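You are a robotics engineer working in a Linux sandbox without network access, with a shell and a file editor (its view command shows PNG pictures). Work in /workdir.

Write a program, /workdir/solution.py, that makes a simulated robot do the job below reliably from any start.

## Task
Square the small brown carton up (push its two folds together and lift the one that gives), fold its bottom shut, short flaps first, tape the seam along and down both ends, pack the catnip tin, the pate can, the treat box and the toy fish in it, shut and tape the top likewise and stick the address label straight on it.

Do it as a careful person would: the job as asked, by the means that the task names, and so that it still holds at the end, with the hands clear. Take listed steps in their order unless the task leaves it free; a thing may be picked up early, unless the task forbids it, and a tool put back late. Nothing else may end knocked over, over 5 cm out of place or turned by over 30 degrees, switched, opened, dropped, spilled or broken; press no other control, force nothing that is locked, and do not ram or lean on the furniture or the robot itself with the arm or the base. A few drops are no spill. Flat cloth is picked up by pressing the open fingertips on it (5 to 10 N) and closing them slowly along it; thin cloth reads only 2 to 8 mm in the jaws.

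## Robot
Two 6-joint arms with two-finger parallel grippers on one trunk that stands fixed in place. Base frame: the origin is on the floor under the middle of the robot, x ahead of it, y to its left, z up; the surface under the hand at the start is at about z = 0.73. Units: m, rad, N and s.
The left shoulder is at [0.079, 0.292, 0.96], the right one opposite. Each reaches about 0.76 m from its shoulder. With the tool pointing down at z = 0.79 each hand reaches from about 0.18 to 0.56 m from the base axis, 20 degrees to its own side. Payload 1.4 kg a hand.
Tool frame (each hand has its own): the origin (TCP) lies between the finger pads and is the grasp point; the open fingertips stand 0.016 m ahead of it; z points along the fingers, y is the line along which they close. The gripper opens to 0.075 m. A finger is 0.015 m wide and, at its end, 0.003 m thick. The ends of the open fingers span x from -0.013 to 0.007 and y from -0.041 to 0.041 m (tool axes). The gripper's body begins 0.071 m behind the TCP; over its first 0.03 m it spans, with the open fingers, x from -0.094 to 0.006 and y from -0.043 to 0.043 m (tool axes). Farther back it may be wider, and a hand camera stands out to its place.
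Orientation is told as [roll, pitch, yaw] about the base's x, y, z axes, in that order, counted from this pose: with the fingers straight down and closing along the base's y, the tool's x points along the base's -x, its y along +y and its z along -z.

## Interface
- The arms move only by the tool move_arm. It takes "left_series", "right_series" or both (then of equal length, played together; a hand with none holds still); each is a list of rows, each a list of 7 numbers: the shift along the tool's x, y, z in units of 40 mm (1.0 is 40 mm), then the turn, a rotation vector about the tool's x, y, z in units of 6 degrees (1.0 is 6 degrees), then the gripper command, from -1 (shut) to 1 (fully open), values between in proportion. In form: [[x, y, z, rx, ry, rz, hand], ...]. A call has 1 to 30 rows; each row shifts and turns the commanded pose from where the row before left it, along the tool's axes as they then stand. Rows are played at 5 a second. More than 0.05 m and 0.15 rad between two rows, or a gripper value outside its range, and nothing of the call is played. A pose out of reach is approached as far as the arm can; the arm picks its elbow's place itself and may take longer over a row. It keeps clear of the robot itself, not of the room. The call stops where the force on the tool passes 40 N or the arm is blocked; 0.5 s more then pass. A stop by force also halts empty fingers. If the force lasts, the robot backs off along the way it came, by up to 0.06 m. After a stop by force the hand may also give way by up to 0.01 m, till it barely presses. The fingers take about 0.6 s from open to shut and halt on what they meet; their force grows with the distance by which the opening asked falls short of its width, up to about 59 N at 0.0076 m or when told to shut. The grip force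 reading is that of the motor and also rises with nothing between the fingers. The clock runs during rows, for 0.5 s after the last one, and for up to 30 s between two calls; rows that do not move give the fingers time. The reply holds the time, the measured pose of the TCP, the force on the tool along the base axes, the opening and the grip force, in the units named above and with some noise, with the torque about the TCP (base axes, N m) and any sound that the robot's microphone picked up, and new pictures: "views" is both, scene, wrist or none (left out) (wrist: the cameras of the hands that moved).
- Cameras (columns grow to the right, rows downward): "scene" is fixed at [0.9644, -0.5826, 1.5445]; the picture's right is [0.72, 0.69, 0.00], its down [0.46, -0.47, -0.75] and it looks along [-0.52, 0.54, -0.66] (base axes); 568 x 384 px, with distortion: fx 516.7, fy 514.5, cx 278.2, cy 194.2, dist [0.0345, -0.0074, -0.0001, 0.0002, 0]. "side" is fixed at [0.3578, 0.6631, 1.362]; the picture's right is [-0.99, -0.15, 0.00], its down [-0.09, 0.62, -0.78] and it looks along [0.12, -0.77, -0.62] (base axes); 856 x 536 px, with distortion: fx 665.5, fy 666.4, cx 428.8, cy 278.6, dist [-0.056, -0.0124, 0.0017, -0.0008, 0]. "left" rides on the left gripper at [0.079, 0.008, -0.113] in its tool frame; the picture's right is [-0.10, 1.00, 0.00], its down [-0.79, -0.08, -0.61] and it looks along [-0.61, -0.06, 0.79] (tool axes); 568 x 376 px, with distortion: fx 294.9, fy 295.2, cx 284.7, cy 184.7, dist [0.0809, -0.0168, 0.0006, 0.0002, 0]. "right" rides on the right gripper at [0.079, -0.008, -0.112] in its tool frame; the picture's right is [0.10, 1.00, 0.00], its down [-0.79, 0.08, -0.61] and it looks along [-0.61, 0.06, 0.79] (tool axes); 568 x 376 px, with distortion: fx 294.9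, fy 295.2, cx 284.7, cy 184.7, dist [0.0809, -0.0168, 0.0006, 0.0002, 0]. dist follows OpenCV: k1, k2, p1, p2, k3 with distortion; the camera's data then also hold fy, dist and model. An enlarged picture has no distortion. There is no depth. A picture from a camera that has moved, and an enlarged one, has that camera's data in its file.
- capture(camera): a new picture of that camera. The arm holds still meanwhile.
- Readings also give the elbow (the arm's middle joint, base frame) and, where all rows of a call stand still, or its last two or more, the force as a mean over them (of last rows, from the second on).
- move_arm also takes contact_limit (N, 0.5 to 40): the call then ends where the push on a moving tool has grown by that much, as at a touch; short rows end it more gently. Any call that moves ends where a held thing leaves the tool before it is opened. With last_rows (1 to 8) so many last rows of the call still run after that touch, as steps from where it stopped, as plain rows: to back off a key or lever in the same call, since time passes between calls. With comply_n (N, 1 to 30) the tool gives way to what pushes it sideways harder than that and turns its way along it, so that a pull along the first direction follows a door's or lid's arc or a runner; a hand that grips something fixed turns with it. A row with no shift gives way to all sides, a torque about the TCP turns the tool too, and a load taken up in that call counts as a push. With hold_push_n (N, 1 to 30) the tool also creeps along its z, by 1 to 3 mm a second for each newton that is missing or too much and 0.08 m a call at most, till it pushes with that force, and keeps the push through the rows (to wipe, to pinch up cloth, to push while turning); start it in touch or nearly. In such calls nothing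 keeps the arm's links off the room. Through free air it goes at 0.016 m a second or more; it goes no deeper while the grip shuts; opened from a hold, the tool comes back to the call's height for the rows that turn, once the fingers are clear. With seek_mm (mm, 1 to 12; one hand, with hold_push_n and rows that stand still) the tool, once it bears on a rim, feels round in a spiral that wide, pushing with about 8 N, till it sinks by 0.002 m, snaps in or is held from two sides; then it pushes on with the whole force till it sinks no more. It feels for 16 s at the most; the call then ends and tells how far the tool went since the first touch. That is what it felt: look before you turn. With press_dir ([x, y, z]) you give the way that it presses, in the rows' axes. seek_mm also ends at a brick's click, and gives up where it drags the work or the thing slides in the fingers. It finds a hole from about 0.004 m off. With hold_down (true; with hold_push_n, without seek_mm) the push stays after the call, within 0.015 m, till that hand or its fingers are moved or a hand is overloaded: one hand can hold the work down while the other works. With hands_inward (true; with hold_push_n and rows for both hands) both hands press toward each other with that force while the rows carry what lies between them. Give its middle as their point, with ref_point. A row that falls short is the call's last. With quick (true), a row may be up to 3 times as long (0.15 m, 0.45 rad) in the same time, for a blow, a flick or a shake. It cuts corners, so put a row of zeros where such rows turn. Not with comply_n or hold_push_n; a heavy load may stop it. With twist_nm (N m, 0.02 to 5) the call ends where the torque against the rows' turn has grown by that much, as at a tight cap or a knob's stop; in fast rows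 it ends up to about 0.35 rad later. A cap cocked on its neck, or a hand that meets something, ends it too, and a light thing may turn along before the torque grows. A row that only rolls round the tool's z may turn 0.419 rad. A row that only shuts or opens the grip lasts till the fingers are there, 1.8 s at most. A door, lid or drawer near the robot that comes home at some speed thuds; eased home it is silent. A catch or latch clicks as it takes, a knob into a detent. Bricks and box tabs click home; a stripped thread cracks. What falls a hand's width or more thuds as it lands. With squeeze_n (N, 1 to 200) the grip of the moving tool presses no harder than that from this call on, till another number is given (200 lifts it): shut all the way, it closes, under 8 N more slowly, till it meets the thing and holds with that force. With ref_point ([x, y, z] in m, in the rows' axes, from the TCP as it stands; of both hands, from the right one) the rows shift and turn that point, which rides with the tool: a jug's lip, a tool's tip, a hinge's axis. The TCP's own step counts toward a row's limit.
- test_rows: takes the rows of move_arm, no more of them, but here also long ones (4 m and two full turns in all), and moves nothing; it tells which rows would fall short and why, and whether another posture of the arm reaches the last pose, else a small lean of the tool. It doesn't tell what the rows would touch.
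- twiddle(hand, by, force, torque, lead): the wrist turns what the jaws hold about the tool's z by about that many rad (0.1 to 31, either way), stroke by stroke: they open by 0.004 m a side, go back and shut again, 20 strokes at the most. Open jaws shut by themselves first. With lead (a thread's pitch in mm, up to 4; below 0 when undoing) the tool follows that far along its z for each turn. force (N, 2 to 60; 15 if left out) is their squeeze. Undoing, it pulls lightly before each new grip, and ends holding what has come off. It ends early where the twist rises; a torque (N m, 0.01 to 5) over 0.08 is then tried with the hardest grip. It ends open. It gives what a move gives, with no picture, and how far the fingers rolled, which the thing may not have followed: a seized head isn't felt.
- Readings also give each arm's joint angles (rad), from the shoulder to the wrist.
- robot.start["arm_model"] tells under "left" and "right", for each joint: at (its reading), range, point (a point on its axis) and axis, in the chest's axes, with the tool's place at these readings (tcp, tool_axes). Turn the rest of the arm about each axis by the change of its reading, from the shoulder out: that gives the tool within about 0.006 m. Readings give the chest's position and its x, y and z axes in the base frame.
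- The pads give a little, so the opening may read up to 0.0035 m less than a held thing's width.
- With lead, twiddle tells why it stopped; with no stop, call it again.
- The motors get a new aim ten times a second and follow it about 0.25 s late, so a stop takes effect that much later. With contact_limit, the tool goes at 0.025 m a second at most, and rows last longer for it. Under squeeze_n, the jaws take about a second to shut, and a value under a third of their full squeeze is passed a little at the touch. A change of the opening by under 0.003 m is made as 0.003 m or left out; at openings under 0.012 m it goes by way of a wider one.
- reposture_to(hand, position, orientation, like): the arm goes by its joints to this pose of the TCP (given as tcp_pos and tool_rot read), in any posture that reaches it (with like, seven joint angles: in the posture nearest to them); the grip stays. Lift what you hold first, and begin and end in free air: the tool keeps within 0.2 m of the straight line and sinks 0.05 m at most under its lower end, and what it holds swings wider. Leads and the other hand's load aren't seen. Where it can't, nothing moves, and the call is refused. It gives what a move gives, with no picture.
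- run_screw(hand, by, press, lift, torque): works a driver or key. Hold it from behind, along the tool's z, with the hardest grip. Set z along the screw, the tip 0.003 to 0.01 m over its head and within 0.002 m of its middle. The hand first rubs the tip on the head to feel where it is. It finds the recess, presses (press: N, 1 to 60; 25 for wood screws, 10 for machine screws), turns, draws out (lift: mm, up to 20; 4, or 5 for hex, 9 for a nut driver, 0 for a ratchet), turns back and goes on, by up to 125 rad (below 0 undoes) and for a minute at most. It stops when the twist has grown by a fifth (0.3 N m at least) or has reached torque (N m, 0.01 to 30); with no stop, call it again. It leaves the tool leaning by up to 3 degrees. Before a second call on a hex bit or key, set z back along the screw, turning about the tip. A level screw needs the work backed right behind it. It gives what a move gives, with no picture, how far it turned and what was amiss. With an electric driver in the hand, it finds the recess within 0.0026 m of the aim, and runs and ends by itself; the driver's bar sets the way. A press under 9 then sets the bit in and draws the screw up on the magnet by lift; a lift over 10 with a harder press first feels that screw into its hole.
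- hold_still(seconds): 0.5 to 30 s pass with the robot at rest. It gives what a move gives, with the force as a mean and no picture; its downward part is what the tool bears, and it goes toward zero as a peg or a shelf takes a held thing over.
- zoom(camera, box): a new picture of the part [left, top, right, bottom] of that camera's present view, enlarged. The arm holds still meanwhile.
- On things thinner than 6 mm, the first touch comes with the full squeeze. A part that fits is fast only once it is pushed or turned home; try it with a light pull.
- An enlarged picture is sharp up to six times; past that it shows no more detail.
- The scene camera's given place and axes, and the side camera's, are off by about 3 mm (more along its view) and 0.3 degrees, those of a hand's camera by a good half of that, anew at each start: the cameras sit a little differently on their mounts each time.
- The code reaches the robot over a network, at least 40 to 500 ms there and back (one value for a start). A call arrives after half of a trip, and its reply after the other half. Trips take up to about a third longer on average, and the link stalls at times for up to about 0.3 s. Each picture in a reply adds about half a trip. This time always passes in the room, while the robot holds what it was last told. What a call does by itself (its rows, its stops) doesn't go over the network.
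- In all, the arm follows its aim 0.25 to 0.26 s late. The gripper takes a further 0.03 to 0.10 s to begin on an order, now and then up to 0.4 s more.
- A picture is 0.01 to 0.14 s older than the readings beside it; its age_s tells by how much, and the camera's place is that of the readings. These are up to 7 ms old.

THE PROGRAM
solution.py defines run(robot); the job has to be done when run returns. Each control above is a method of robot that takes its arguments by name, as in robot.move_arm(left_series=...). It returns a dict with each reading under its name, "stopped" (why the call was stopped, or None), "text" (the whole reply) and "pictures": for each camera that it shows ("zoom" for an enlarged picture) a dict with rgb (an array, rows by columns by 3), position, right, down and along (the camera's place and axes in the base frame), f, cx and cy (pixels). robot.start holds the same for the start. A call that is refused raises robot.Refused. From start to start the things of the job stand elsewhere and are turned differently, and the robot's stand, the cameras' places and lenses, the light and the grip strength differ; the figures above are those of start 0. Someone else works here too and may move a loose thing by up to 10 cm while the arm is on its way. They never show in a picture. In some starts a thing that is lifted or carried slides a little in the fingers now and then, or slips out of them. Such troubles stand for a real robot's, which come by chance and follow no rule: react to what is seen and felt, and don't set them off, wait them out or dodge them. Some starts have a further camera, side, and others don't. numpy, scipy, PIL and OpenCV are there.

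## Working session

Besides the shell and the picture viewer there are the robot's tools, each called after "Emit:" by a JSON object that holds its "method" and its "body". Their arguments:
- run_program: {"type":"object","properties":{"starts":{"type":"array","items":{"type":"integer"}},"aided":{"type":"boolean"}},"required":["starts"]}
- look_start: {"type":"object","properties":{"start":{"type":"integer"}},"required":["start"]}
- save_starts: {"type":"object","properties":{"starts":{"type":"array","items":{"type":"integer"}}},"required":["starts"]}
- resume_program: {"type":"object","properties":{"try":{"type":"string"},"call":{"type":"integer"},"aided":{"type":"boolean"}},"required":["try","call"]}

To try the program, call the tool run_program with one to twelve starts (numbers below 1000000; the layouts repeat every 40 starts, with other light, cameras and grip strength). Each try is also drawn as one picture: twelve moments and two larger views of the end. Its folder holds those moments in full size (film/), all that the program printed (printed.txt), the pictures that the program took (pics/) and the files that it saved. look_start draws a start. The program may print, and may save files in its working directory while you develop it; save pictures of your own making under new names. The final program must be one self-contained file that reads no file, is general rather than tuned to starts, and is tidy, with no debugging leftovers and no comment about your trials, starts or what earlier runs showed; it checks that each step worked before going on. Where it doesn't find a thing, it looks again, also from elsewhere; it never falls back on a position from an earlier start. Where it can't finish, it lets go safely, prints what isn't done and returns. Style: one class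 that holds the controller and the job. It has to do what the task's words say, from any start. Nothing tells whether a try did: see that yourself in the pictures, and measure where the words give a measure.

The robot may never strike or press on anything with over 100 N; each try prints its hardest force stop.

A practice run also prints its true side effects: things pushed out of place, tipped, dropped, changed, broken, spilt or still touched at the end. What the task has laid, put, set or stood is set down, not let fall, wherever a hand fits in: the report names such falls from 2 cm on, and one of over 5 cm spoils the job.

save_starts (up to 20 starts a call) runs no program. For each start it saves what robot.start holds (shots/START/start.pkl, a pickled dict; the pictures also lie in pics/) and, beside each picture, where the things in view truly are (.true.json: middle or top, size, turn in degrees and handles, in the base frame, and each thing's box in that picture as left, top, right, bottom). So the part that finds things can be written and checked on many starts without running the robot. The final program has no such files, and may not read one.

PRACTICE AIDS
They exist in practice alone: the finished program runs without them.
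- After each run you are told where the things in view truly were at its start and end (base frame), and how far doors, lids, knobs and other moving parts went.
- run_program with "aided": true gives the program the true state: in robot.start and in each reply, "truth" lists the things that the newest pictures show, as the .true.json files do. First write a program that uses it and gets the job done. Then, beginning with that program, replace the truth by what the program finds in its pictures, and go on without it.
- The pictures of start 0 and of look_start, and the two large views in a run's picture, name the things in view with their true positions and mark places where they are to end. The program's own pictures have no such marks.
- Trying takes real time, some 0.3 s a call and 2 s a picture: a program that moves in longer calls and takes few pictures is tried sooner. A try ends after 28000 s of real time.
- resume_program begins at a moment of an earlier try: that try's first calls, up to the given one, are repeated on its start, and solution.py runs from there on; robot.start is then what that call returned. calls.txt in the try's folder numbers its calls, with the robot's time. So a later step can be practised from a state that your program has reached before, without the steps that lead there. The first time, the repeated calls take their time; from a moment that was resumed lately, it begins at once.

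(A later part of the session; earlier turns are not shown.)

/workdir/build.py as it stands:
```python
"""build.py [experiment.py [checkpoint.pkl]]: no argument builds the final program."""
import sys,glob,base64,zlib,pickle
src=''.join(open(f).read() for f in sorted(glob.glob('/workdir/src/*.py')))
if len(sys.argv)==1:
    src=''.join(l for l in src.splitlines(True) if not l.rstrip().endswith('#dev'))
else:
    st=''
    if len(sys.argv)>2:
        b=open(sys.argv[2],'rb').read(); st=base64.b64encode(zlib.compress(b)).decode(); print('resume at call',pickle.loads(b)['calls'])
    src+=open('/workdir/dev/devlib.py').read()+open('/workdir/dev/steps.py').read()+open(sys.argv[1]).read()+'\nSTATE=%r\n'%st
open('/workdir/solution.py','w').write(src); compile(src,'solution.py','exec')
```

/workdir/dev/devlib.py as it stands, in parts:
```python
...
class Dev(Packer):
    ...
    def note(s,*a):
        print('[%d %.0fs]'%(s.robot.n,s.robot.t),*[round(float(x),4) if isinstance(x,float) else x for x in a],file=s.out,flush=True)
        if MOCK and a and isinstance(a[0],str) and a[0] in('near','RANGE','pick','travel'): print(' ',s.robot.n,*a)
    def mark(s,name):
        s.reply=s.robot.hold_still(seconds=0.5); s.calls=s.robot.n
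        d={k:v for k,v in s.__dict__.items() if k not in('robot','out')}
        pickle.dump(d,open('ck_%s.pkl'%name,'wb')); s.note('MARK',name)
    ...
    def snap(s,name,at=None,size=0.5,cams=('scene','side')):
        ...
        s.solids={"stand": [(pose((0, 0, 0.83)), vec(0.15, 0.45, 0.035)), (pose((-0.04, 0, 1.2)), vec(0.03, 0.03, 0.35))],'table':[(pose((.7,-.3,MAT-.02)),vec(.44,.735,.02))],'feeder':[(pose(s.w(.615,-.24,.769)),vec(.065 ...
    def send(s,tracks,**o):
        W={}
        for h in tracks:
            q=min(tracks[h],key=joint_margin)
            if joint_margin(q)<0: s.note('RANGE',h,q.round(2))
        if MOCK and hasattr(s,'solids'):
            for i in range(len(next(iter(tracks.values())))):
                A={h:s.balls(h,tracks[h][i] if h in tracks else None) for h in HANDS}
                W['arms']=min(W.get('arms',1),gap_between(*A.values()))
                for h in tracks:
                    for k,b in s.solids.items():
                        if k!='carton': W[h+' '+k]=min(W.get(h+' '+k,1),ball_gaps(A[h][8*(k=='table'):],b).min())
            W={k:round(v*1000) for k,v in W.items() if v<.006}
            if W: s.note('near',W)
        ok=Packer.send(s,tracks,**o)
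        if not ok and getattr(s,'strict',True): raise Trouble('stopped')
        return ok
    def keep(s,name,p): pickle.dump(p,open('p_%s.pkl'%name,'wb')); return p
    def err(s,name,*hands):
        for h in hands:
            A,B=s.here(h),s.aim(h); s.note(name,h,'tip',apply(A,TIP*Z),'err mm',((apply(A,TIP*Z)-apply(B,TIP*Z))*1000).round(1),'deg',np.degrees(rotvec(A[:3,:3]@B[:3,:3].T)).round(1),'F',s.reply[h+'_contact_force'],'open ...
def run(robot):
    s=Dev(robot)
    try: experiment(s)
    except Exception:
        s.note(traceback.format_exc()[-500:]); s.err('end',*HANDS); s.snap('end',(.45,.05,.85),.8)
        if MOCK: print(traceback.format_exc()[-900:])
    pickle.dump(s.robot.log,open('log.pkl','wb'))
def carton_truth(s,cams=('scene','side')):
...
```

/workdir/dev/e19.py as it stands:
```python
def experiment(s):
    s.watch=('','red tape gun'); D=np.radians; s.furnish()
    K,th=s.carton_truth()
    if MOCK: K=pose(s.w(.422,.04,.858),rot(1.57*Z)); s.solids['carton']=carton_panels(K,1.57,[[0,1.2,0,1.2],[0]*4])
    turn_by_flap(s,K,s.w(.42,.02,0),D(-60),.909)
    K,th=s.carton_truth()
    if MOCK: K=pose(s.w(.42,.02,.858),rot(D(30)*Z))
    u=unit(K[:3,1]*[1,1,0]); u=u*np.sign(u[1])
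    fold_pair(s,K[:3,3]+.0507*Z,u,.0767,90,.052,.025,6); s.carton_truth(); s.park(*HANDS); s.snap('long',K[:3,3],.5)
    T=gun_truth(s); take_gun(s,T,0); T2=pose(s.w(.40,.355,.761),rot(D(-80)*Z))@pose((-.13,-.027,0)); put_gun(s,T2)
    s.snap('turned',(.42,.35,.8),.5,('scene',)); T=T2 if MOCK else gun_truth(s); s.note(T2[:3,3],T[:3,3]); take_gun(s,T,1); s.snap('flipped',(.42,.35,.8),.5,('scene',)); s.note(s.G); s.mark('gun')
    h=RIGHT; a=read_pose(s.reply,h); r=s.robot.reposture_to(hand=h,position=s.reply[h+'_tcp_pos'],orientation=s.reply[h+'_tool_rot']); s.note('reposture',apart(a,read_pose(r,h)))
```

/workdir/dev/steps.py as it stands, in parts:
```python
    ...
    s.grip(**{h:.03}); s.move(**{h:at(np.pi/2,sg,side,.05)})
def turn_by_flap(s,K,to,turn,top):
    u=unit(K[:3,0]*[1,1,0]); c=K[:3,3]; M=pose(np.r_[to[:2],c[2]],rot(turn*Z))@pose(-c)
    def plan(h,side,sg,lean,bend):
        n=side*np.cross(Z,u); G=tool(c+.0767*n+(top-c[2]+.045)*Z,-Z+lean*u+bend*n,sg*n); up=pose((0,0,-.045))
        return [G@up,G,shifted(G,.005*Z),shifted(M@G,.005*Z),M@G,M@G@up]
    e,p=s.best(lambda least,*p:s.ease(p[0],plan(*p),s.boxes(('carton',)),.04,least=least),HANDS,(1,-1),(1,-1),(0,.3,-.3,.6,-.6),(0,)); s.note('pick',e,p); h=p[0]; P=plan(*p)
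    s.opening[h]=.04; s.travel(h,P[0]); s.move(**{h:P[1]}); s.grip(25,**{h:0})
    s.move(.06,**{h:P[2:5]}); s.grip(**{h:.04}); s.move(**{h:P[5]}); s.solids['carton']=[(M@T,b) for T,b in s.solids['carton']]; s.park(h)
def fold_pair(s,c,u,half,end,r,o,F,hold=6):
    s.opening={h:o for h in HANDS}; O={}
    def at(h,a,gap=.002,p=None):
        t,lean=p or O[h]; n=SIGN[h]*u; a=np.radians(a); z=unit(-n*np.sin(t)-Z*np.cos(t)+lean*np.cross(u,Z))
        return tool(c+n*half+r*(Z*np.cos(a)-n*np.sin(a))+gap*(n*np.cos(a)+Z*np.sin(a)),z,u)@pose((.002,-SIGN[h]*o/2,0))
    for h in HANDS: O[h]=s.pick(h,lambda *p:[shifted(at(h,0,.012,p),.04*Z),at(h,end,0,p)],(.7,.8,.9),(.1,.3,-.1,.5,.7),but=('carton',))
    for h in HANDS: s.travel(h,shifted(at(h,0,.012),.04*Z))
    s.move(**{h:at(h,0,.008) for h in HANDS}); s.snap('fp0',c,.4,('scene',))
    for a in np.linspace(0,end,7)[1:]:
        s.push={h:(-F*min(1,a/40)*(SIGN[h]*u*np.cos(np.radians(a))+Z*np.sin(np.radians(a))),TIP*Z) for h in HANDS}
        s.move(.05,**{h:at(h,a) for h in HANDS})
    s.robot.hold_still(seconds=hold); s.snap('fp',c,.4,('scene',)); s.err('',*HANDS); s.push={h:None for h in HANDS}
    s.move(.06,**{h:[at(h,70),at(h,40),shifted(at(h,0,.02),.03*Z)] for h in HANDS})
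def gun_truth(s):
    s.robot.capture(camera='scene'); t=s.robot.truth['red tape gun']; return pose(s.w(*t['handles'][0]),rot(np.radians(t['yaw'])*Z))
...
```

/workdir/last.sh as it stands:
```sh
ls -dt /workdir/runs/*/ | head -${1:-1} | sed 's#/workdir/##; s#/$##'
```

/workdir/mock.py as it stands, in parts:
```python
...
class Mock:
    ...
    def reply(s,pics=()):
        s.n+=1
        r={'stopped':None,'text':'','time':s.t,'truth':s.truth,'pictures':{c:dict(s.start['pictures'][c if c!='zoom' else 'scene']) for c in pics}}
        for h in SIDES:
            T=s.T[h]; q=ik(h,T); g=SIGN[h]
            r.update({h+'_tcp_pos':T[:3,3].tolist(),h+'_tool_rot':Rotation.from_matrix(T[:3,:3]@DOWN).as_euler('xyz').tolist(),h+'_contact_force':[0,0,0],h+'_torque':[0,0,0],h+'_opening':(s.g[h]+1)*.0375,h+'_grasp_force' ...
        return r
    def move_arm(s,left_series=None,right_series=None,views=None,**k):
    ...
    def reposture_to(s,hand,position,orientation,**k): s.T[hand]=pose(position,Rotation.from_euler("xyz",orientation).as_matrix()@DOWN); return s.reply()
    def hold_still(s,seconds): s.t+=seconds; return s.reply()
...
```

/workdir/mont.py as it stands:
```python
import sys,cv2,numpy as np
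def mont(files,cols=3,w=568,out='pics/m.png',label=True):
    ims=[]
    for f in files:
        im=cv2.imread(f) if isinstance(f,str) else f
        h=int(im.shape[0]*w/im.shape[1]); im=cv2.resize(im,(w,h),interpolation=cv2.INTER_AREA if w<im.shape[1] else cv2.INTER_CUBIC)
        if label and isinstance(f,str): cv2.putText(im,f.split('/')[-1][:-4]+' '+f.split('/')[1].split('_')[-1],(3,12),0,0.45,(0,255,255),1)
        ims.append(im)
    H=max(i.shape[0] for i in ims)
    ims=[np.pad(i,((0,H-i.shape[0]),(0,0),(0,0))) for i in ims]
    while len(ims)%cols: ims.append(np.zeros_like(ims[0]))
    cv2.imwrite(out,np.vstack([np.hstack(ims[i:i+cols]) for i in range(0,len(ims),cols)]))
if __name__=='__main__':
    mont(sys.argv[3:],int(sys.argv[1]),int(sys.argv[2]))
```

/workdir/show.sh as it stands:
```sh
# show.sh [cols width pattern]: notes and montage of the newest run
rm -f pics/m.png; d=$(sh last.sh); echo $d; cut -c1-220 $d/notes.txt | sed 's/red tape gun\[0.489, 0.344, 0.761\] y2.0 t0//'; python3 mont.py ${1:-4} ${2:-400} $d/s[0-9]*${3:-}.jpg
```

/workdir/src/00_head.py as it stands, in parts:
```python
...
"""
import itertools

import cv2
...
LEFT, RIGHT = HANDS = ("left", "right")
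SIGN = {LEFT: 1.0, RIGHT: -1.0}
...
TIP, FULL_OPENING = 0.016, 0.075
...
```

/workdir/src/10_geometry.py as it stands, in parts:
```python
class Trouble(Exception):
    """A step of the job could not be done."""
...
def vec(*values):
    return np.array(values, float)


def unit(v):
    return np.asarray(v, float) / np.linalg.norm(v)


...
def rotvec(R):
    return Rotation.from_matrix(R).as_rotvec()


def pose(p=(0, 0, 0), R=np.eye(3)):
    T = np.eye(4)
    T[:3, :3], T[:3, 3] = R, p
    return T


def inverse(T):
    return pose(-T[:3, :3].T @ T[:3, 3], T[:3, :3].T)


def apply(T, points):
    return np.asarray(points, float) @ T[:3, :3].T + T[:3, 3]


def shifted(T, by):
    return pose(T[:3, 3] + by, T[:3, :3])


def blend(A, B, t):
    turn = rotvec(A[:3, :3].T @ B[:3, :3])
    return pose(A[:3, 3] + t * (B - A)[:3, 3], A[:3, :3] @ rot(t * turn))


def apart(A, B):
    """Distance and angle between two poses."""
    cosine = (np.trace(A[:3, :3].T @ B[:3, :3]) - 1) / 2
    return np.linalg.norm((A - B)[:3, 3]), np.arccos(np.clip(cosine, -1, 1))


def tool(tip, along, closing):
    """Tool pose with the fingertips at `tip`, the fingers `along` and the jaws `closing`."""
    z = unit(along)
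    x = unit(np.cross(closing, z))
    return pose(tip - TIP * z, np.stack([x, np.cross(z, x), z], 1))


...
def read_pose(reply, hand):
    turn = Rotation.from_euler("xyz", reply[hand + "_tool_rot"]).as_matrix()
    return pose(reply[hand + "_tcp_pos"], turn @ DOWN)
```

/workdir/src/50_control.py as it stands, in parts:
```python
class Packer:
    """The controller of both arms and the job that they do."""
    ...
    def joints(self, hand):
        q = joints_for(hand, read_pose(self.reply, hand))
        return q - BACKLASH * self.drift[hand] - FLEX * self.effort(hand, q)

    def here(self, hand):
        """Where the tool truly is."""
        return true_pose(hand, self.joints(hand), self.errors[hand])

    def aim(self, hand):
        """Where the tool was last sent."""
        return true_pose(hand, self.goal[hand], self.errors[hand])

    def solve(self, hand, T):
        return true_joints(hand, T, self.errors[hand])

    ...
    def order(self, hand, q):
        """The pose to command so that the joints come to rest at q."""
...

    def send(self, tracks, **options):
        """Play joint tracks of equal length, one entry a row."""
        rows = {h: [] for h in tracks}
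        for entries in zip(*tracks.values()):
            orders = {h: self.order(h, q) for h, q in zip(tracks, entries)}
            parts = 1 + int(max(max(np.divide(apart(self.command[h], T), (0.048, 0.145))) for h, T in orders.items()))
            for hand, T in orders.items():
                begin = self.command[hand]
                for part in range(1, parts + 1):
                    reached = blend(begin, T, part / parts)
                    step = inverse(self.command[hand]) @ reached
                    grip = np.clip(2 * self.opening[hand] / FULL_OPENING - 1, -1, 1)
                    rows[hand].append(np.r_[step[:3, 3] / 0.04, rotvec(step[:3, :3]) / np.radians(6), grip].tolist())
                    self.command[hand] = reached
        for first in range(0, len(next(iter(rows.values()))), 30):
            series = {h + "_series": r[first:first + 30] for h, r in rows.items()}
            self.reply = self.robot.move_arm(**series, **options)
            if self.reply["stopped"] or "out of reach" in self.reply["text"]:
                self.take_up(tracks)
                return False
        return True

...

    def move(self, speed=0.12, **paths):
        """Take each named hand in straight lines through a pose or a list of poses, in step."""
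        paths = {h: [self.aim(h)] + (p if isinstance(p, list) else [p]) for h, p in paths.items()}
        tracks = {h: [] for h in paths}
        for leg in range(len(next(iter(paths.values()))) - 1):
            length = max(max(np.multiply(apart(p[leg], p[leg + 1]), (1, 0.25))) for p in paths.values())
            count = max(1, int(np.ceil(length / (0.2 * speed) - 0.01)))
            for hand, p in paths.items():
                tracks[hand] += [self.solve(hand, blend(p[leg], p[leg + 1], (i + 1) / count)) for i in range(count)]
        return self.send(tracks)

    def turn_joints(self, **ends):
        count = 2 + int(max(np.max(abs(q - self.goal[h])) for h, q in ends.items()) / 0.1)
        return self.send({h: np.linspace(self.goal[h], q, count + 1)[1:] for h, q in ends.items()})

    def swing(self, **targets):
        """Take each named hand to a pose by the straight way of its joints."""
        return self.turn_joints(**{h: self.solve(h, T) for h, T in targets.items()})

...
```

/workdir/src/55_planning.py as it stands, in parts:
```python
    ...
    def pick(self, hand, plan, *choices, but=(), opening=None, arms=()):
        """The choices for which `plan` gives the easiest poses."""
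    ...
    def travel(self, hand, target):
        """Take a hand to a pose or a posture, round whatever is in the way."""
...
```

Emit:
{"method": "resume_program", "body": {"try": "037_start0", "call": 236, "aided": true}}

```text
start 0: the program ran to its end; ended at 500 s after 25 calls; force stops 0; side effects: none; picture: runs/040_start0/film.png
truly, at the start (base frame, m): small brown carton middle [0.46, 0.14, 0.734], turned -90.0 degrees; catnip tin middle [0.368, -0.196, 0.75], turned 91.0 degrees; small brown carton inside top [0.415, 0.14, 0.81], turned -90.0 degrees; pate can middle [0.418, -0.288, 0.747], turned -147.0 degrees; treat box middle [0.448, -0.195, 0.748], turned -87.0 degrees; toy fish middle [0.657, -0.101, 0.743], turned -46.0 degrees; address label middle [0.59, -0.24, 0.807], turned -90.0 degrees; small brown carton left bottom flap middle [0.375, 0.17, 0.74], turned to 0.0 degrees (shut 90.0, open 0.0); small brown carton front bottom flap middle [0.371, 0.14, 0.734], turned to 0.0 degrees (shut 90.0, open 0.0); small brown carton left wall middle [0.46, 0.17, 0.74], turned to 2.0 degrees (shut 90.0, open 0.0); small brown carton back bottom flap middle [0.371, -0.01, 0.743], turned to 0.0 degrees (shut 90.0, open 0.0); small brown carton left top flap middle [0.545, 0.17, 0.74], turned to 0.0 degrees (shut 90.0, open 0.0); small brown carton front top flap middle [0.549, 0.14, 0.734], turned to 0.0 degrees (shut 90.0, open 0.0); small brown carton back wall middle [0.46, -0.01, 0.743], turned to 178.0 degrees (shut 90.0, open 0.0); small brown carton right bottom flap middle [0.375, -0.04, 0.736], turned to -0.0 degrees (shut 90.0, open 0.0); red tape gun middle [0.489, 0.344, 0.761], turned 2.0 degrees
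truly, at the end (base frame, m): small brown carton middle [0.35, 0.042, 0.858], turned -89.0 degrees; catnip tin middle [0.327, -0.403, 0.748], turned 91.0 degrees; small brown carton inside top [0.427, 0.044, 0.903], turned -89.0 degrees; pate can middle [0.32, -0.488, 0.745], turned -148.0 degrees; treat box middle [0.423, -0.421, 0.746], turned -87.0 degrees; toy fish middle [0.657, -0.101, 0.743], turned -46.0 degrees; address label middle [0.59, -0.24, 0.807], turned -90.0 degrees; small brown carton left wall middle [0.426, 0.147, 0.858], turned to 87.6 degrees (shut 90.0, open 0.0); small brown carton left bottom flap middle [0.425, 0.109, 0.902], turned to 94.5 degrees (shut 90.0, open 0.0); red tape gun middle [0.489, 0.344, 0.761], turned 2.0 degrees; small brown carton right wall middle [0.429, -0.066, 0.858], turned to 87.6 degrees (shut 90.0, open 0.0); small brown carton front bottom flap middle [0.349, 0.042, 0.947], turned to -1.4 degrees (shut 90.0, open 0.0); label feeder middle [0.616, -0.24, 0.769], turned -90.0 degrees; small brown carton right bottom flap middle [0.43, -0.031, 0.919], turned to 68.8 degrees (shut 90.0, open 0.0); small brown carton left top flap middle [0.426, 0.147, 0.774], turned to 0.1 degrees (shut 90.0, open 0.0); small brown carton back bottom flap middle [0.505, 0.039, 0.947], turned to -1.8 degrees (shut 90.0, open 0.0)
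truly, parts that move: small brown carton left bottom flap turns from 90 (shut) to 0 (open) degrees: 0 at the start, 0 to 157.6 on the way, 94.5 at the end; small brown carton front bottom flap turns from 90 (shut) to 0 (open) degrees: 0 at the start, -1.4 to 0 on the way, -1.4 at the end; small brown carton left wall turns from 90 (shut) to 0 (open) degrees: 2 at the start, 2 to 88.4 on the way, 87.6 at the end; small brown carton back bottom flap turns from 90 (shut) to 0 (open) degrees: 0 at the start, -1.8 to 0 on the way, -1.8 at the end; small brown carton left top flap turns from 90 (shut) to 0 (open) degrees: 0 at the start, 0 to 0.1 on the way, 0.1 at the end; small brown carton front top flap turns from 90 (shut) to 0 (open) degrees: 0 at the start, 0 to 0 on the way, -0 at the end; small brown carton back wall turns from 90 (shut) to 0 (open) degrees: 178 at the start, 91.6 to 178 on the way, 92.4 at the end; small brown carton right bottom flap turns from 90 (shut) to 0 (open) degrees: -0 at the start, -0 to 69 on the way, 68.8 at the end
A move was stopped: stopped in row 3 (left hand): the held thing left the tool; the commanded pose is now the measured one
A move was stopped: stopped in row 3 (left hand): the held thing left the tool; the commanded pose is now the measured one
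```

```bash
cd /workdir && sh show.sh 4 360
```

```text
runs/040_start0
[241 471s] SNAP d [0.345, 0.044, 0.858] y-90.0 t90 bb=-2 bt=2 bw=93 fb=-1 ft=-0 lb=115 lt=0 lw=87 rb=69
[244 475s] SNAP d [0.345, 0.044, 0.858] y-90.0 t90 bb=-2 bt=2 bw=93 fb=-1 ft=-0 lb=125 lt=0 lw=87 rb=69
[244 475s]  left tip [0.373 0.123 0.876] err mm [-2.2  0.3  3.6] deg [ 0.   0.2 -0.2] F [2.9, -1.7, 3.3] open 0.0463
[244 475s] 2.2
[247 479s] SNAP d [0.346, 0.042, 0.858] y-90.0 t90 bb=-2 bt=2 bw=93 fb=-1 ft=-0 lb=134 lt=0 lw=87 rb=69
[247 479s]  left tip [0.373 0.127 0.874] err mm [-2.1 -0.9  2.2] deg [-0.5  0.1 -0. ] F [2.4, -2.8, 1.7] open 0.0355
[247 479s] 2.1
[250 483s] SNAP d [0.347, 0.041, 0.859] y-90.0 t90 bb=-2 bt=2 bw=92 fb=-1 ft=-0 lb=141 lt=0 lw=88 rb=69
[250 483s]  left tip [0.374 0.13  0.874] err mm [-0.9 -1.6  2. ] deg [-0.5  0.1 -0.1] F [1.2, -3.3, 1.2] open 0.0278
[250 483s] 2.2
[251 484s] TEXT stopped in row 3 (left hand): the held thing left the tool; the commanded pose is now the measured one
[253 487s] SNAP d [0.349, 0.04, 0.858] y-89.0 t90 bb=-2 bt=2 bw=92 fb=-1 ft=-0 lb=150 lt=0 lw=88 rb=69
[253 487s]  left tip [0.376 0.134 0.874] err mm [0. 0. 0.] deg [0. 0. 0.] F [-0.5, -0.3, 0.7] open 0.0204
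[253 487s] 4.0
[254 488s] TEXT stopped in row 3 (left hand): the held thing left the tool; the commanded pose is now the measured one
[256 491s] SNAP d [0.35, 0.04, 0.858] y-89.0 t90 bb=-2 bt=2 bw=92 fb=-1 ft=-0 lb=158 lt=0 lw=88 rb=69
[256 491s]  left tip [0.376 0.136 0.874] err mm [0. 0. 0.] deg [0. 0. 0.] F [-0.6, -1.4, 0.7] open 0.0156
[256 491s] 3.1
[259 498s] SNAP d [0.35, 0.042, 0.858] y-89.0 t90 bb=-2 fb=-1 lb=94 lt=0 lw=88 rb=69 rw=88
[260 499s] MARK deep
[261 500s] reposture (np.float64(0.0), np.float64(0.0))
```

```bash
cd /workdir
python3 - <<'E'
t=open('src/50_control.py').read()
i=t.index("    def send("); j=t.index("    def move(")
t=t[:i]+'''    def send(self, tracks, again=3, **options):
        """Play joint tracks of equal length, one entry a row.

        Card that slides between the jaws ends a call as if it had been dropped; the rest is then played anew,
        and each step checks for itself what its hand holds.
        """
        rows, entry_of_row = {h: [] for h in tracks}, []
        for index, entries in enumerate(zip(*tracks.values())):
            orders = {h: self.order(h, q) for h, q in zip(tracks, entries)}
            parts = 1 + int(max(max(np.divide(apart(self.command[h], T), (0.048, 0.145))) for h, T in orders.items()))
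            entry_of_row += [index] * parts
            for hand, T in orders.items():
                begin = self.command[hand]
                for part in range(1, parts + 1):
                    reached = blend(begin, T, part / parts)
                    step = inverse(self.command[hand]) @ reached
                    grip = np.clip(2 * self.opening[hand] / FULL_OPENING - 1, -1, 1)
                    rows[hand].append(np.r_[step[:3, 3] / 0.04, rotvec(step[:3, :3]) / np.radians(6), grip].tolist())
                    self.command[hand] = reached
        for first in range(0, len(entry_of_row), 30):
            self.reply = self.robot.move_arm(**{h + "_series": r[first:first + 30] for h, r in rows.items()}, **options)
            stop = self.reply["stopped"] or "out of reach" * ("out of reach" in self.reply["text"])
            if not stop:
                continue
            self.take_up(tracks, anchored="now the measured one" in stop)
            row = re.search(r"row (\\d+)", stop)
            if "left the tool" not in stop or not again:
                raise Trouble(f"a move did not finish: {stop}")
            index = entry_of_row[min(first + int(row[1]), len(entry_of_row)) - 1] if row else -1
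            return self.send({h: track[index:] for h, track in tracks.items()}, again - 1, **options)

    def take_up(self, hands, anchored):
        """Go on from where a stopped call has left the hands."""
        for hand in hands:
            self.drift[hand], self.trim[hand] = np.zeros(6), np.zeros(6)
            self.command[hand], self.goal[hand] = read_pose(self.reply, hand), self.joints(hand)
            if not anchored:
                with contextlib.suppress(self.robot.Refused):
                    self.robot.reposture_to(hand=hand, position=self.reply[hand + "_tcp_pos"],
                                            orientation=self.reply[hand + "_tool_rot"])

'''+t[j:]
t=t.replace("return self.send(tracks)","self.send(tracks)").replace("return self.send({h: np.linspace","self.send({h: np.linspace").replace("return self.turn_joints","self.turn_joints")
open('src/50_control.py','w').write(t)
t=open('src/55_planning.py').read().replace("return self.send(","self.send("); open('src/55_planning.py','w').write(t)
t=open('src/00_head.py').read().replace("import itertools\n","import contextlib\nimport itertools\nimport re\n"); open('src/00_head.py','w').write(t)
t=open('dev/devlib.py').read()
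t=t.replace("def send(s,tracks,**o):","def send(s,tracks,*a,**o):").replace("""        ok=Packer.send(s,tracks,**o)
        if not ok and getattr(s,'strict',True): raise Trouble('stopped')
        return ok
""","        Packer.send(s,tracks,*a,**o)\n").replace("s.note(traceback.format_exc()[-500:])","s.note('FAIL',' < '.join(re.findall(r'line \\d+, in \\w+',traceback.format_exc())[::-1]),traceback.format_exc().strip().split('\\n')[-1])")
open('dev/devlib.py','w').write(t)
t=open('dev/steps.py').read()
i=t.index('def fold_pair'); j=t.index('def gun_truth')
t=t[:i]+'''def crease(s,c,u,hands,a=155,depth=.022):
    O={}
    def at(h,o,z,p=None):
        lean,t=p or O[h]; return tool(c+SIGN[h]*u*(.1095-o/2)+z*Z,-Z+lean*np.cross(u,Z)-t*SIGN[h]*u,u)
    for h in hands: s.opening[h]=.05; O[h]=s.pick(h,lambda *p:[at(h,.04,z,p) for z in (.05,-depth)],(.3,.4,.2),(.1,.2,.3),but=('carton',)); s.travel(h,at(h,.04,.05))
    s.push={h:(-4*Z,TIP*Z) if h in hands else None for h in HANDS}
    s.move(.05,**{h:at(h,.042,-depth) for h in hands}); end=.003+depth*np.tan(np.radians(180-a))
    for o in (.036,.025,end):
        s.opening.update({h:o for h in hands}); s.send({h:[s.solve(h,at(h,o,-depth))]*2 for h in hands},squeeze_n=30)
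    s.robot.hold_still(seconds=5); s.snap('crease',c,.4,('scene',)); s.err('',*hands); s.push={h:None for h in HANDS}
    s.opening.update({h:.045 for h in hands}); s.move(.06,**{h:[at(h,.035,-depth/2),at(h,.035,.05)] for h in hands})
def fold_pair(s,c,u,half,end,r,F,hold=5):
    s.opening={h:.06 for h in HANDS}; O={}
    def jaws(a): return np.interp(a,(15,75),(.06,.02))
    def at(h,a,gap=.002,p=None):
        t,lean=p or O[h]; n=SIGN[h]*u; o=jaws(a); t=t*np.interp(a,(30,75),(.6,1)); a=np.radians(a); z=unit(-n*np.sin(t)-Z*np.cos(t)+lean*np.cross(u,Z))
        return tool(c+n*half+r*(Z*np.cos(a)-n*np.sin(a))+gap*(n*np.cos(a)+Z*np.sin(a)),z,u)@pose((.002,-SIGN[h]*o/2,0))
    for h in HANDS: O[h]=s.pick(h,lambda *p:[shifted(at(h,0,.012,p),.035*Z),at(h,end,0,p)],(.7,.8,.9),(.1,.3,-.1,.5,.7),but=('carton',))
    for h in HANDS: s.travel(h,shifted(at(h,0,.012),.035*Z))
    s.move(**{h:at(h,0,.008) for h in HANDS})
    for a in np.linspace(0,end,7)[1:]:
        s.push={h:(-F*min(1,a/40)*(SIGN[h]*u*np.cos(np.radians(a))+Z*np.sin(np.radians(a))),TIP*Z) for h in HANDS}; s.opening={h:jaws(a) for h in HANDS}
        s.move(.05,**{h:at(h,a) for h in HANDS}); s.note(a,[s.reply[h+'_contact_force'] for h in HANDS],[((s.here(h)-s.aim(h))[:3,3]*1000).round() for h in HANDS])
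        if max(apart(s.here(h),s.aim(h))[0] for h in HANDS)>.025: raise Trouble('flap jammed')
    s.robot.hold_still(seconds=hold); s.snap('fp',c,.4,('scene',)); s.err('',*HANDS); s.push={h:None for h in HANDS}
    s.move(.06,**{h:[at(h,70),at(h,40),shifted(at(h,10,.02),.02*Z)] for h in HANDS})
'''+t[j:]
open('dev/steps.py','w').write(t)
t=open('dev/e19.py').read()
t=t.replace("    turn_by_flap","    u=unit(K[:3,0]*[1,1,0]); u=u*np.sign(u[1]); crease(s,K[:3,3]+.047*Z,u,(RIGHT,))\n    if not MOCK: K,th=s.carton_truth()\n    turn_by_flap").replace(".052,.025,6",".055,5")
t=t[:t.index("    h=RIGHT; a=read")]
open('dev/e19.py','w').write(t)
E
python3 build.py dev/e19.py runs/040_start0/ck_deep.pkl && python3 mock.py
```

```text
resume at call 260
  262 pick right 1 [0.3, 0.1]
  270 pick 1 ['right', 1, 1, 0.6, 0]
  279 pick left 1 [0.7, 0.1]
  279 pick right 1 [0.7, 0.5]
  283 near {'arms': 6}
  284 near {'arms': 5}
mock ok 57 calls 96 s
```

Emit:
{"method": "resume_program", "body": {"try": "040_start0", "call": 260, "aided": true}}

```text
start 0: the program ran to its end; ended at 552 s after 31 calls; force stops 0; side effects: kitten carton back bottom is still touched; kitten carton front bottom is still touched; picture: runs/041_start0/film.png
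truly, at the start (base frame, m): small brown carton middle [0.46, 0.14, 0.734], turned -90.0 degrees; catnip tin middle [0.368, -0.196, 0.75], turned 91.0 degrees; small brown carton inside top [0.415, 0.14, 0.81], turned -90.0 degrees; pate can middle [0.418, -0.288, 0.747], turned -147.0 degrees; treat box middle [0.448, -0.195, 0.748], turned -87.0 degrees; toy fish middle [0.657, -0.101, 0.743], turned -46.0 degrees; address label middle [0.59, -0.24, 0.807], turned -90.0 degrees; small brown carton left bottom flap middle [0.375, 0.17, 0.74], turned to 0.0 degrees (shut 90.0, open 0.0); small brown carton front bottom flap middle [0.371, 0.14, 0.734], turned to 0.0 degrees (shut 90.0, open 0.0); small brown carton left wall middle [0.46, 0.17, 0.74], turned to 2.0 degrees (shut 90.0, open 0.0); small brown carton back bottom flap middle [0.371, -0.01, 0.743], turned to 0.0 degrees (shut 90.0, open 0.0); small brown carton left top flap middle [0.545, 0.17, 0.74], turned to 0.0 degrees (shut 90.0, open 0.0); small brown carton front top flap middle [0.549, 0.14, 0.734], turned to 0.0 degrees (shut 90.0, open 0.0); small brown carton back wall middle [0.46, -0.01, 0.743], turned to 178.0 degrees (shut 90.0, open 0.0); small brown carton right bottom flap middle [0.375, -0.04, 0.736], turned to -0.0 degrees (shut 90.0, open 0.0); red tape gun middle [0.489, 0.344, 0.761], turned 2.0 degrees
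truly, at the end (base frame, m): small brown carton middle [0.387, 0.078, 0.858], turned -147.0 degrees; catnip tin middle [0.327, -0.403, 0.748], turned 91.0 degrees; pate can middle [0.32, -0.488, 0.745], turned -148.0 degrees; treat box middle [0.423, -0.421, 0.746], turned -87.0 degrees; toy fish middle [0.657, -0.101, 0.743], turned -46.0 degrees; address label middle [0.59, -0.24, 0.807], turned -90.0 degrees; small brown carton front bottom flap middle [0.39, 0.073, 0.947], turned to 7.6 degrees (shut 90.0, open 0.0); small brown carton back bottom flap middle [0.449, -0.027, 0.929], turned to 57.6 degrees (shut 90.0, open 0.0); small brown carton right bottom flap middle [0.37, -0.028, 0.901], turned to 96.5 degrees (shut 90.0, open 0.0); small brown carton left bottom flap middle [0.484, 0.051, 0.902], turned to 94.2 degrees (shut 90.0, open 0.0); small brown carton back wall middle [0.467, -0.054, 0.858], turned to 92.6 degrees (shut 90.0, open 0.0); small brown carton right wall middle [0.338, -0.047, 0.858], turned to 87.4 degrees (shut 90.0, open 0.0); small brown carton left wall middle [0.516, 0.07, 0.858], turned to 87.4 degrees (shut 90.0, open 0.0); small brown carton front top flap middle [0.386, 0.08, 0.77], turned to -4.9 degrees (shut 90.0, open 0.0); small brown carton back top flap middle [0.463, -0.05, 0.769], turned to 8.1 degrees (shut 90.0, open 0.0); small brown carton right top flap middle [0.338, -0.047, 0.773], turned to 0.0 degrees (shut 90.0, open 0.0)
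truly, parts that move: small brown carton left bottom flap turns from 90 (shut) to 0 (open) degrees: 0 at the start, 0 to 157.6 on the way, 94.2 at the end; small brown carton front bottom flap turns from 90 (shut) to 0 (open) degrees: 0 at the start, -1.5 to 17.9 on the way, 7.6 at the end; small brown carton left wall turns from 90 (shut) to 0 (open) degrees: 2 at the start, 2 to 88.4 on the way, 87.4 at the end; small brown carton back bottom flap turns from 90 (shut) to 0 (open) degrees: 0 at the start, -1.8 to 57.6 on the way, 57.6 at the end; small brown carton left top flap turns from 90 (shut) to 0 (open) degrees: 0 at the start, 0 to 0.1 on the way, 0.1 at the end; small brown carton front top flap turns from 90 (shut) to 0 (open) degrees: 0 at the start, -4.9 to 2 on the way, -4.9 at the end; small brown carton back wall turns from 90 (shut) to 0 (open) degrees: 178 at the start, 91.6 to 178 on the way, 92.6 at the end; small brown carton right bottom flap turns from 90 (shut) to 0 (open) degrees: -0 at the start, -0 to 161.1 on the way, 96.5 at the end
```

```bash
cd /workdir && sh show.sh 3 480
```

```text
runs/041_start0
[262 0s] pick right 1 [0.3, 0.1]
[267 508s] TEXT stopped in row 2 (right hand): the held thing left the tool; the commanded pose is now the measured one
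[270 514s] SNAP crease [0.344, 0.035, 0.858] y-86.0 t90 bb=-2 bt=1 bw=92 fb=-1 ft=0 lb=94 rb=161 rt=0 rw=88
[270 514s]  right tip [ 0.423 -0.069  0.877] err mm [-0.3 -2.  -6.2] deg [-0.1  0.6 -0.1] F [3.4, 1.8, 1.4] open 0.0132
[273 516s] pick 1 ['right', 1, 1, 0.6, 0]
[282 538s] pick left 1 [0.7, 0.1]
[282 538s] pick right 1 [0.7, 0.5]
[286 548s] 15.0 [[-4.9, 4.7, -0.2], [5.6, -0.6, 2.0]] [array([ 0.,  5., -1.]), array([ 5., -6., -1.])]
[287 549s] 30.0 [[-4.7, 6.1, 3.2], [7.5, -4.4, 4.6]] [array([-2.,  8.,  1.]), array([  9., -11.,   2.])]
[288 550s] 45.0 [[-1.8, 3.3, 6.3], [5.2, -3.5, 7.0]] [array([-12.,  18., -10.]), array([ 10., -14.,   8.])]
[289 552s] 60.0 [[-2.8, 5.4, 10.4], [2.7, -4.1, 5.7]] [array([-16.,  20.,  -6.]), array([ 10., -12.,   3.])]
[289 552s] FAIL line 888, in fold_pair < line 914, in experiment < line 777, in run <run_path>.Trouble: flap jammed
[289 552s] end left tip [0.382 0.053 0.94 ] err mm [-17.   21.4  -6.7] deg [4.6 4.9 1.3] F [-2.8, 5.4, 10.4] open 0.0302
[289 552s] end right tip [ 0.427 -0.012  0.946] err mm [ 10.7 -13.1   2.4] deg [-2.6 -2.6 -1.7] F [2.7, -4.1, 5.7] open 0.03
[291 552s] SNAP end [0.387, 0.078, 0.858] y-147.0 t90 bb=58 bt=8 bw=93 fb=8 ft=-5 lb=94 lw=87 rb=96 rt=0 rw=87
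```

View /workdir/pics/m.png

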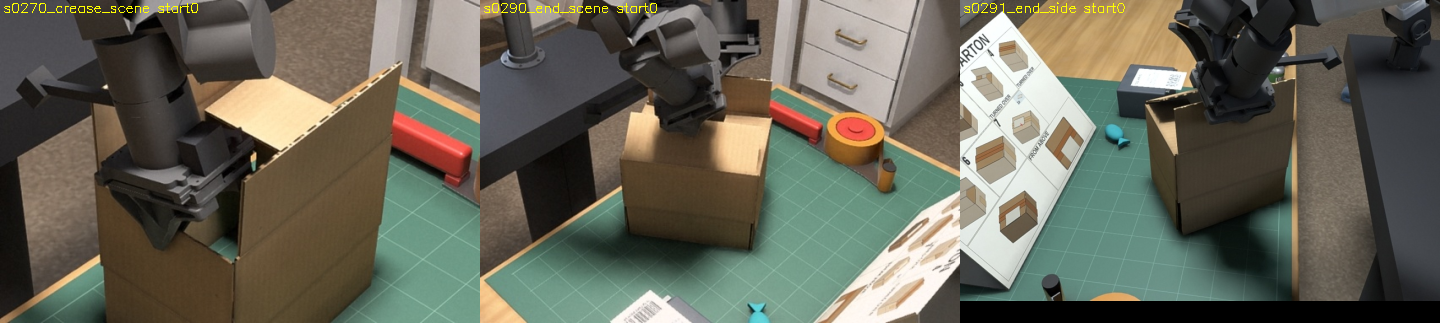

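```bash
cd /workdir && python3 - <<'E'
t=open('dev/steps.py').read()
i=t.index("    for a in np.linspace(0,end,7)[1:]:"); j=t.index("    s.robot.hold_still(seconds=hold); s.snap('fp'")
t=t[:i]+'''    def now(h):
        p=apply(s.here(h),(-.002,SIGN[h]*s.opening[h]/2,TIP))-c-SIGN[h]*u*half; a,b=-p@u*SIGN[h],p[2]
        return np.degrees(np.arctan2(a,b)),np.hypot(a,b)
    A={h:0 for h in HANDS}
    for i in range(14):
        to={h:min(A[h]+16,min(A.values())+24,end) for h in HANDS}
        s.push={h:(-F*np.interp(A[h],(0,10,40,90),(.7,1,1,.7))*(SIGN[h]*u*np.cos(np.radians(A[h]))+Z*np.sin(np.radians(A[h]))),vec(0,SIGN[h]*jaws(to[h])/2,TIP)) for h in HANDS}; s.opening={h:jaws(to[h]) for h in HANDS}
        s.move(.05,**{h:at(h,to[h]) for h in HANDS}); A={h:now(h)[0]+2 for h in HANDS}; s.note([s.reply[h+'_contact_force'] for h in HANDS],np.array([now(h) for h in HANDS]).ravel())
        if min(A.values())>end-5: break
    else: raise Trouble('flap jammed')
'''+t[j:]
t=t.replace("np.interp(a,(15,75),(.06,.02))","np.interp(a,(35,75),(.06,.02))").replace("(.7,.8,.9),(.1,.3","(.75,.85,.95),(.1,.3")
open('dev/steps.py','w').write(t)
t=open('dev/e19.py').read()
t=t.replace("    fold_pair","    s.mark('turned'); fold_pair")
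open('dev/e19.py','w').write(t)
E
python3 build.py dev/e19.py runs/040_start0/ck_deep.pkl && python3 mock.py
```

```text
resume at call 260
  262 pick right 1 [0.3, 0.1]
  270 pick 1 ['right', 1, 1, 0.6, 0]
  280 pick left 1 [0.75, 0.1]
  280 pick right 1 [0.75, 0.5]
  284 near {'arms': 1}
  285 near {'arms': 3}
  286 near {'arms': 5}
mock ok 58 calls 96 s
```

Emit:
{"method": "resume_program", "body": {"try": "040_start0", "call": 260, "aided": true}}

```text
start 0: the program ran to its end; ended at 564 s after 42 calls; force stops 0; side effects: kitten carton back bottom is still touched; kitten carton front bottom is still touched; picture: runs/042_start0/film.png
truly, at the start (base frame, m): small brown carton middle [0.46, 0.14, 0.734], turned -90.0 degrees; catnip tin middle [0.368, -0.196, 0.75], turned 91.0 degrees; small brown carton inside top [0.415, 0.14, 0.81], turned -90.0 degrees; pate can middle [0.418, -0.288, 0.747], turned -147.0 degrees; treat box middle [0.448, -0.195, 0.748], turned -87.0 degrees; toy fish middle [0.657, -0.101, 0.743], turned -46.0 degrees; address label middle [0.59, -0.24, 0.807], turned -90.0 degrees; small brown carton left bottom flap middle [0.375, 0.17, 0.74], turned to 0.0 degrees (shut 90.0, open 0.0); small brown carton front bottom flap middle [0.371, 0.14, 0.734], turned to 0.0 degrees (shut 90.0, open 0.0); small brown carton left wall middle [0.46, 0.17, 0.74], turned to 2.0 degrees (shut 90.0, open 0.0); small brown carton back bottom flap middle [0.371, -0.01, 0.743], turned to 0.0 degrees (shut 90.0, open 0.0); small brown carton left top flap middle [0.545, 0.17, 0.74], turned to 0.0 degrees (shut 90.0, open 0.0); small brown carton front top flap middle [0.549, 0.14, 0.734], turned to 0.0 degrees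 (shut 90.0, open 0.0); small brown carton back wall middle [0.46, -0.01, 0.743], turned to 178.0 degrees (shut 90.0, open 0.0); small brown carton right bottom flap middle [0.375, -0.04, 0.736], turned to -0.0 degrees (shut 90.0, open 0.0); red tape gun middle [0.489, 0.344, 0.761], turned 2.0 degrees
truly, at the end (base frame, m): small brown carton middle [0.376, 0.096, 0.858], turned -147.0 degrees; catnip tin middle [0.327, -0.403, 0.748], turned 91.0 degrees; small brown carton inside top [0.418, 0.032, 0.903], turned -147.0 degrees; pate can middle [0.32, -0.488, 0.745], turned -148.0 degrees; treat box middle [0.423, -0.421, 0.746], turned -87.0 degrees; toy fish middle [0.657, -0.101, 0.743], turned -46.0 degrees; address label middle [0.59, -0.24, 0.807], turned -90.0 degrees; small brown carton back bottom flap middle [0.434, -0.004, 0.91], turned to 88.2 degrees (shut 90.0, open 0.0); small brown carton front bottom flap middle [0.397, 0.064, 0.91], turned to 87.7 degrees (shut 90.0, open 0.0); small brown carton right bottom flap middle [0.358, -0.009, 0.901], turned to 95.6 degrees (shut 90.0, open 0.0); small brown carton left bottom flap middle [0.472, 0.069, 0.902], turned to 94.1 degrees (shut 90.0, open 0.0); small brown carton back wall middle [0.455, -0.036, 0.858], turned to 92.5 degrees (shut 90.0, open 0.0); small brown carton right wall middle [0.326, -0.028, 0.858], turned to 87.5 degrees (shut 90.0, open 0.0); small brown carton left wall middle [0.505, 0.088, 0.858], turned to 87.5 degrees (shut 90.0, open 0.0); small brown carton back top flap middle [0.453, -0.034, 0.77], turned to 3.6 degrees (shut 90.0, open 0.0); small brown carton front top flap middle [0.379, 0.092, 0.77], turned to 7.6 degrees (shut 90.0, open 0.0)
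truly, parts that move: small brown carton left bottom flap turns from 90 (shut) to 0 (open) degrees: 0 at the start, 0 to 94.5 on the way, 94.1 at the end; small brown carton front bottom flap turns from 90 (shut) to 0 (open) degrees: 0 at the start, -1.8 to 87.7 on the way, 87.7 at the end; small brown carton left wall turns from 90 (shut) to 0 (open) degrees: 2 at the start, 2 to 88.3 on the way, 87.5 at the end; small brown carton back bottom flap turns from 90 (shut) to 0 (open) degrees: 0 at the start, -1.8 to 88.2 on the way, 88.2 at the end; small brown carton left top flap turns from 90 (shut) to 0 (open) degrees: 0 at the start, 0 to 0.1 on the way, 0.1 at the end; small brown carton front top flap turns from 90 (shut) to 0 (open) degrees: 0 at the start, 0 to 10.4 on the way, 7.6 at the end; small brown carton back wall turns from 90 (shut) to 0 (open) degrees: 178 at the start, 91.7 to 178 on the way, 92.5 at the end; small brown carton right bottom flap turns from 90 (shut) to 0 (open) degrees: -0 at the start, -0 to 159.6 on the way, 95.6 at the end
```

```bash
cd /workdir && sh show.sh 3 480 | tail -n +7
```

```text
[283 539s] MARK turned
[283 539s] pick left 1 [0.75, 0.1]
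[283 539s] pick right 1 [0.75, 0.5]
[287 549s] [[-5.5, 6.1, -1.2], [6.9, -2.2, 1.3]] [13.331  0.057  7.246  0.054]
[288 550s] [[-4.6, 7.7, 1.7], [5.3, -5.6, 1.9]] [24.611  0.057 12.698  0.054]
[289 551s] [[0.9, 2.8, 5.5], [5.5, -4.8, 2.1]] [33.062  0.057 16.818  0.055]
[290 553s] [[-0.2, 1.3, 4.8], [6.6, -4.0, 4.0]] [37.619  0.057 19.737  0.055]
[291 554s] [[-0.1, 2.2, 4.5], [5.7, -3.3, 3.6]] [41.502  0.056 24.141  0.056]
[292 555s] [[-0.1, 0.9, 4.8], [4.0, -3.1, 5.5]] [46.465  0.056 28.259  0.057]
[293 556s] [[0.4, 1.3, 3.8], [5.2, -4.5, 6.4]] [50.332  0.054 33.252  0.059]
[294 557s] [[1.8, 0.7, 4.1], [3.1, -3.1, 5.8]] [56.392  0.054 39.716  0.061]
[295 559s] [[0.6, -0.7, 4.9], [1.4, -2.6, 6.7]] [63.587  0.054 50.07   0.063]
[296 560s] [[2.1, -0.2, 4.6], [0.3, -3.1, 8.0]] [74.41   0.055 56.443  0.065]
[297 562s] [[-1.2, 0.7, 4.9], [-0.2, 0.0, 6.3]] [79.761  0.056 68.497  0.067]
[298 563s] [[-0.1, -0.2, 5.8], [0.5, -0.6, 6.9]] [84.407  0.058 76.954  0.065]
[299 563s] [[1.1, -0.3, 5.1], [-1.1, -0.1, 5.6]] [84.538  0.058 79.05   0.064]
[300 564s] [[1.4, 0.2, 4.4], [0.0, 0.0, 5.4]] [84.517  0.058 81.255  0.063]
[300 564s] FAIL line 894, in fold_pair < line 920, in experiment < line 777, in run <run_path>.Trouble: flap jammed
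[300 564s] end left tip [0.406 0.028 0.921] err mm [ 3.9 -0.9  3.6] deg [-0.5  0.3  0.1] F [1.4, 0.2, 4.4] open 0.019
[300 564s] end right tip [0.412 0.011 0.923] err mm [-3.7  6.3  7.9] deg [2.2 0.7 1.2] F [0.0, 0.0, 5.4] open 0.0204
[302 564s] SNAP end [0.376, 0.096, 0.858] y-147.0 t90 bb=88 bt=4 bw=92 fb=88 ft=8 lb=94 lw=88 rb=96 rt=0 rw=88
```

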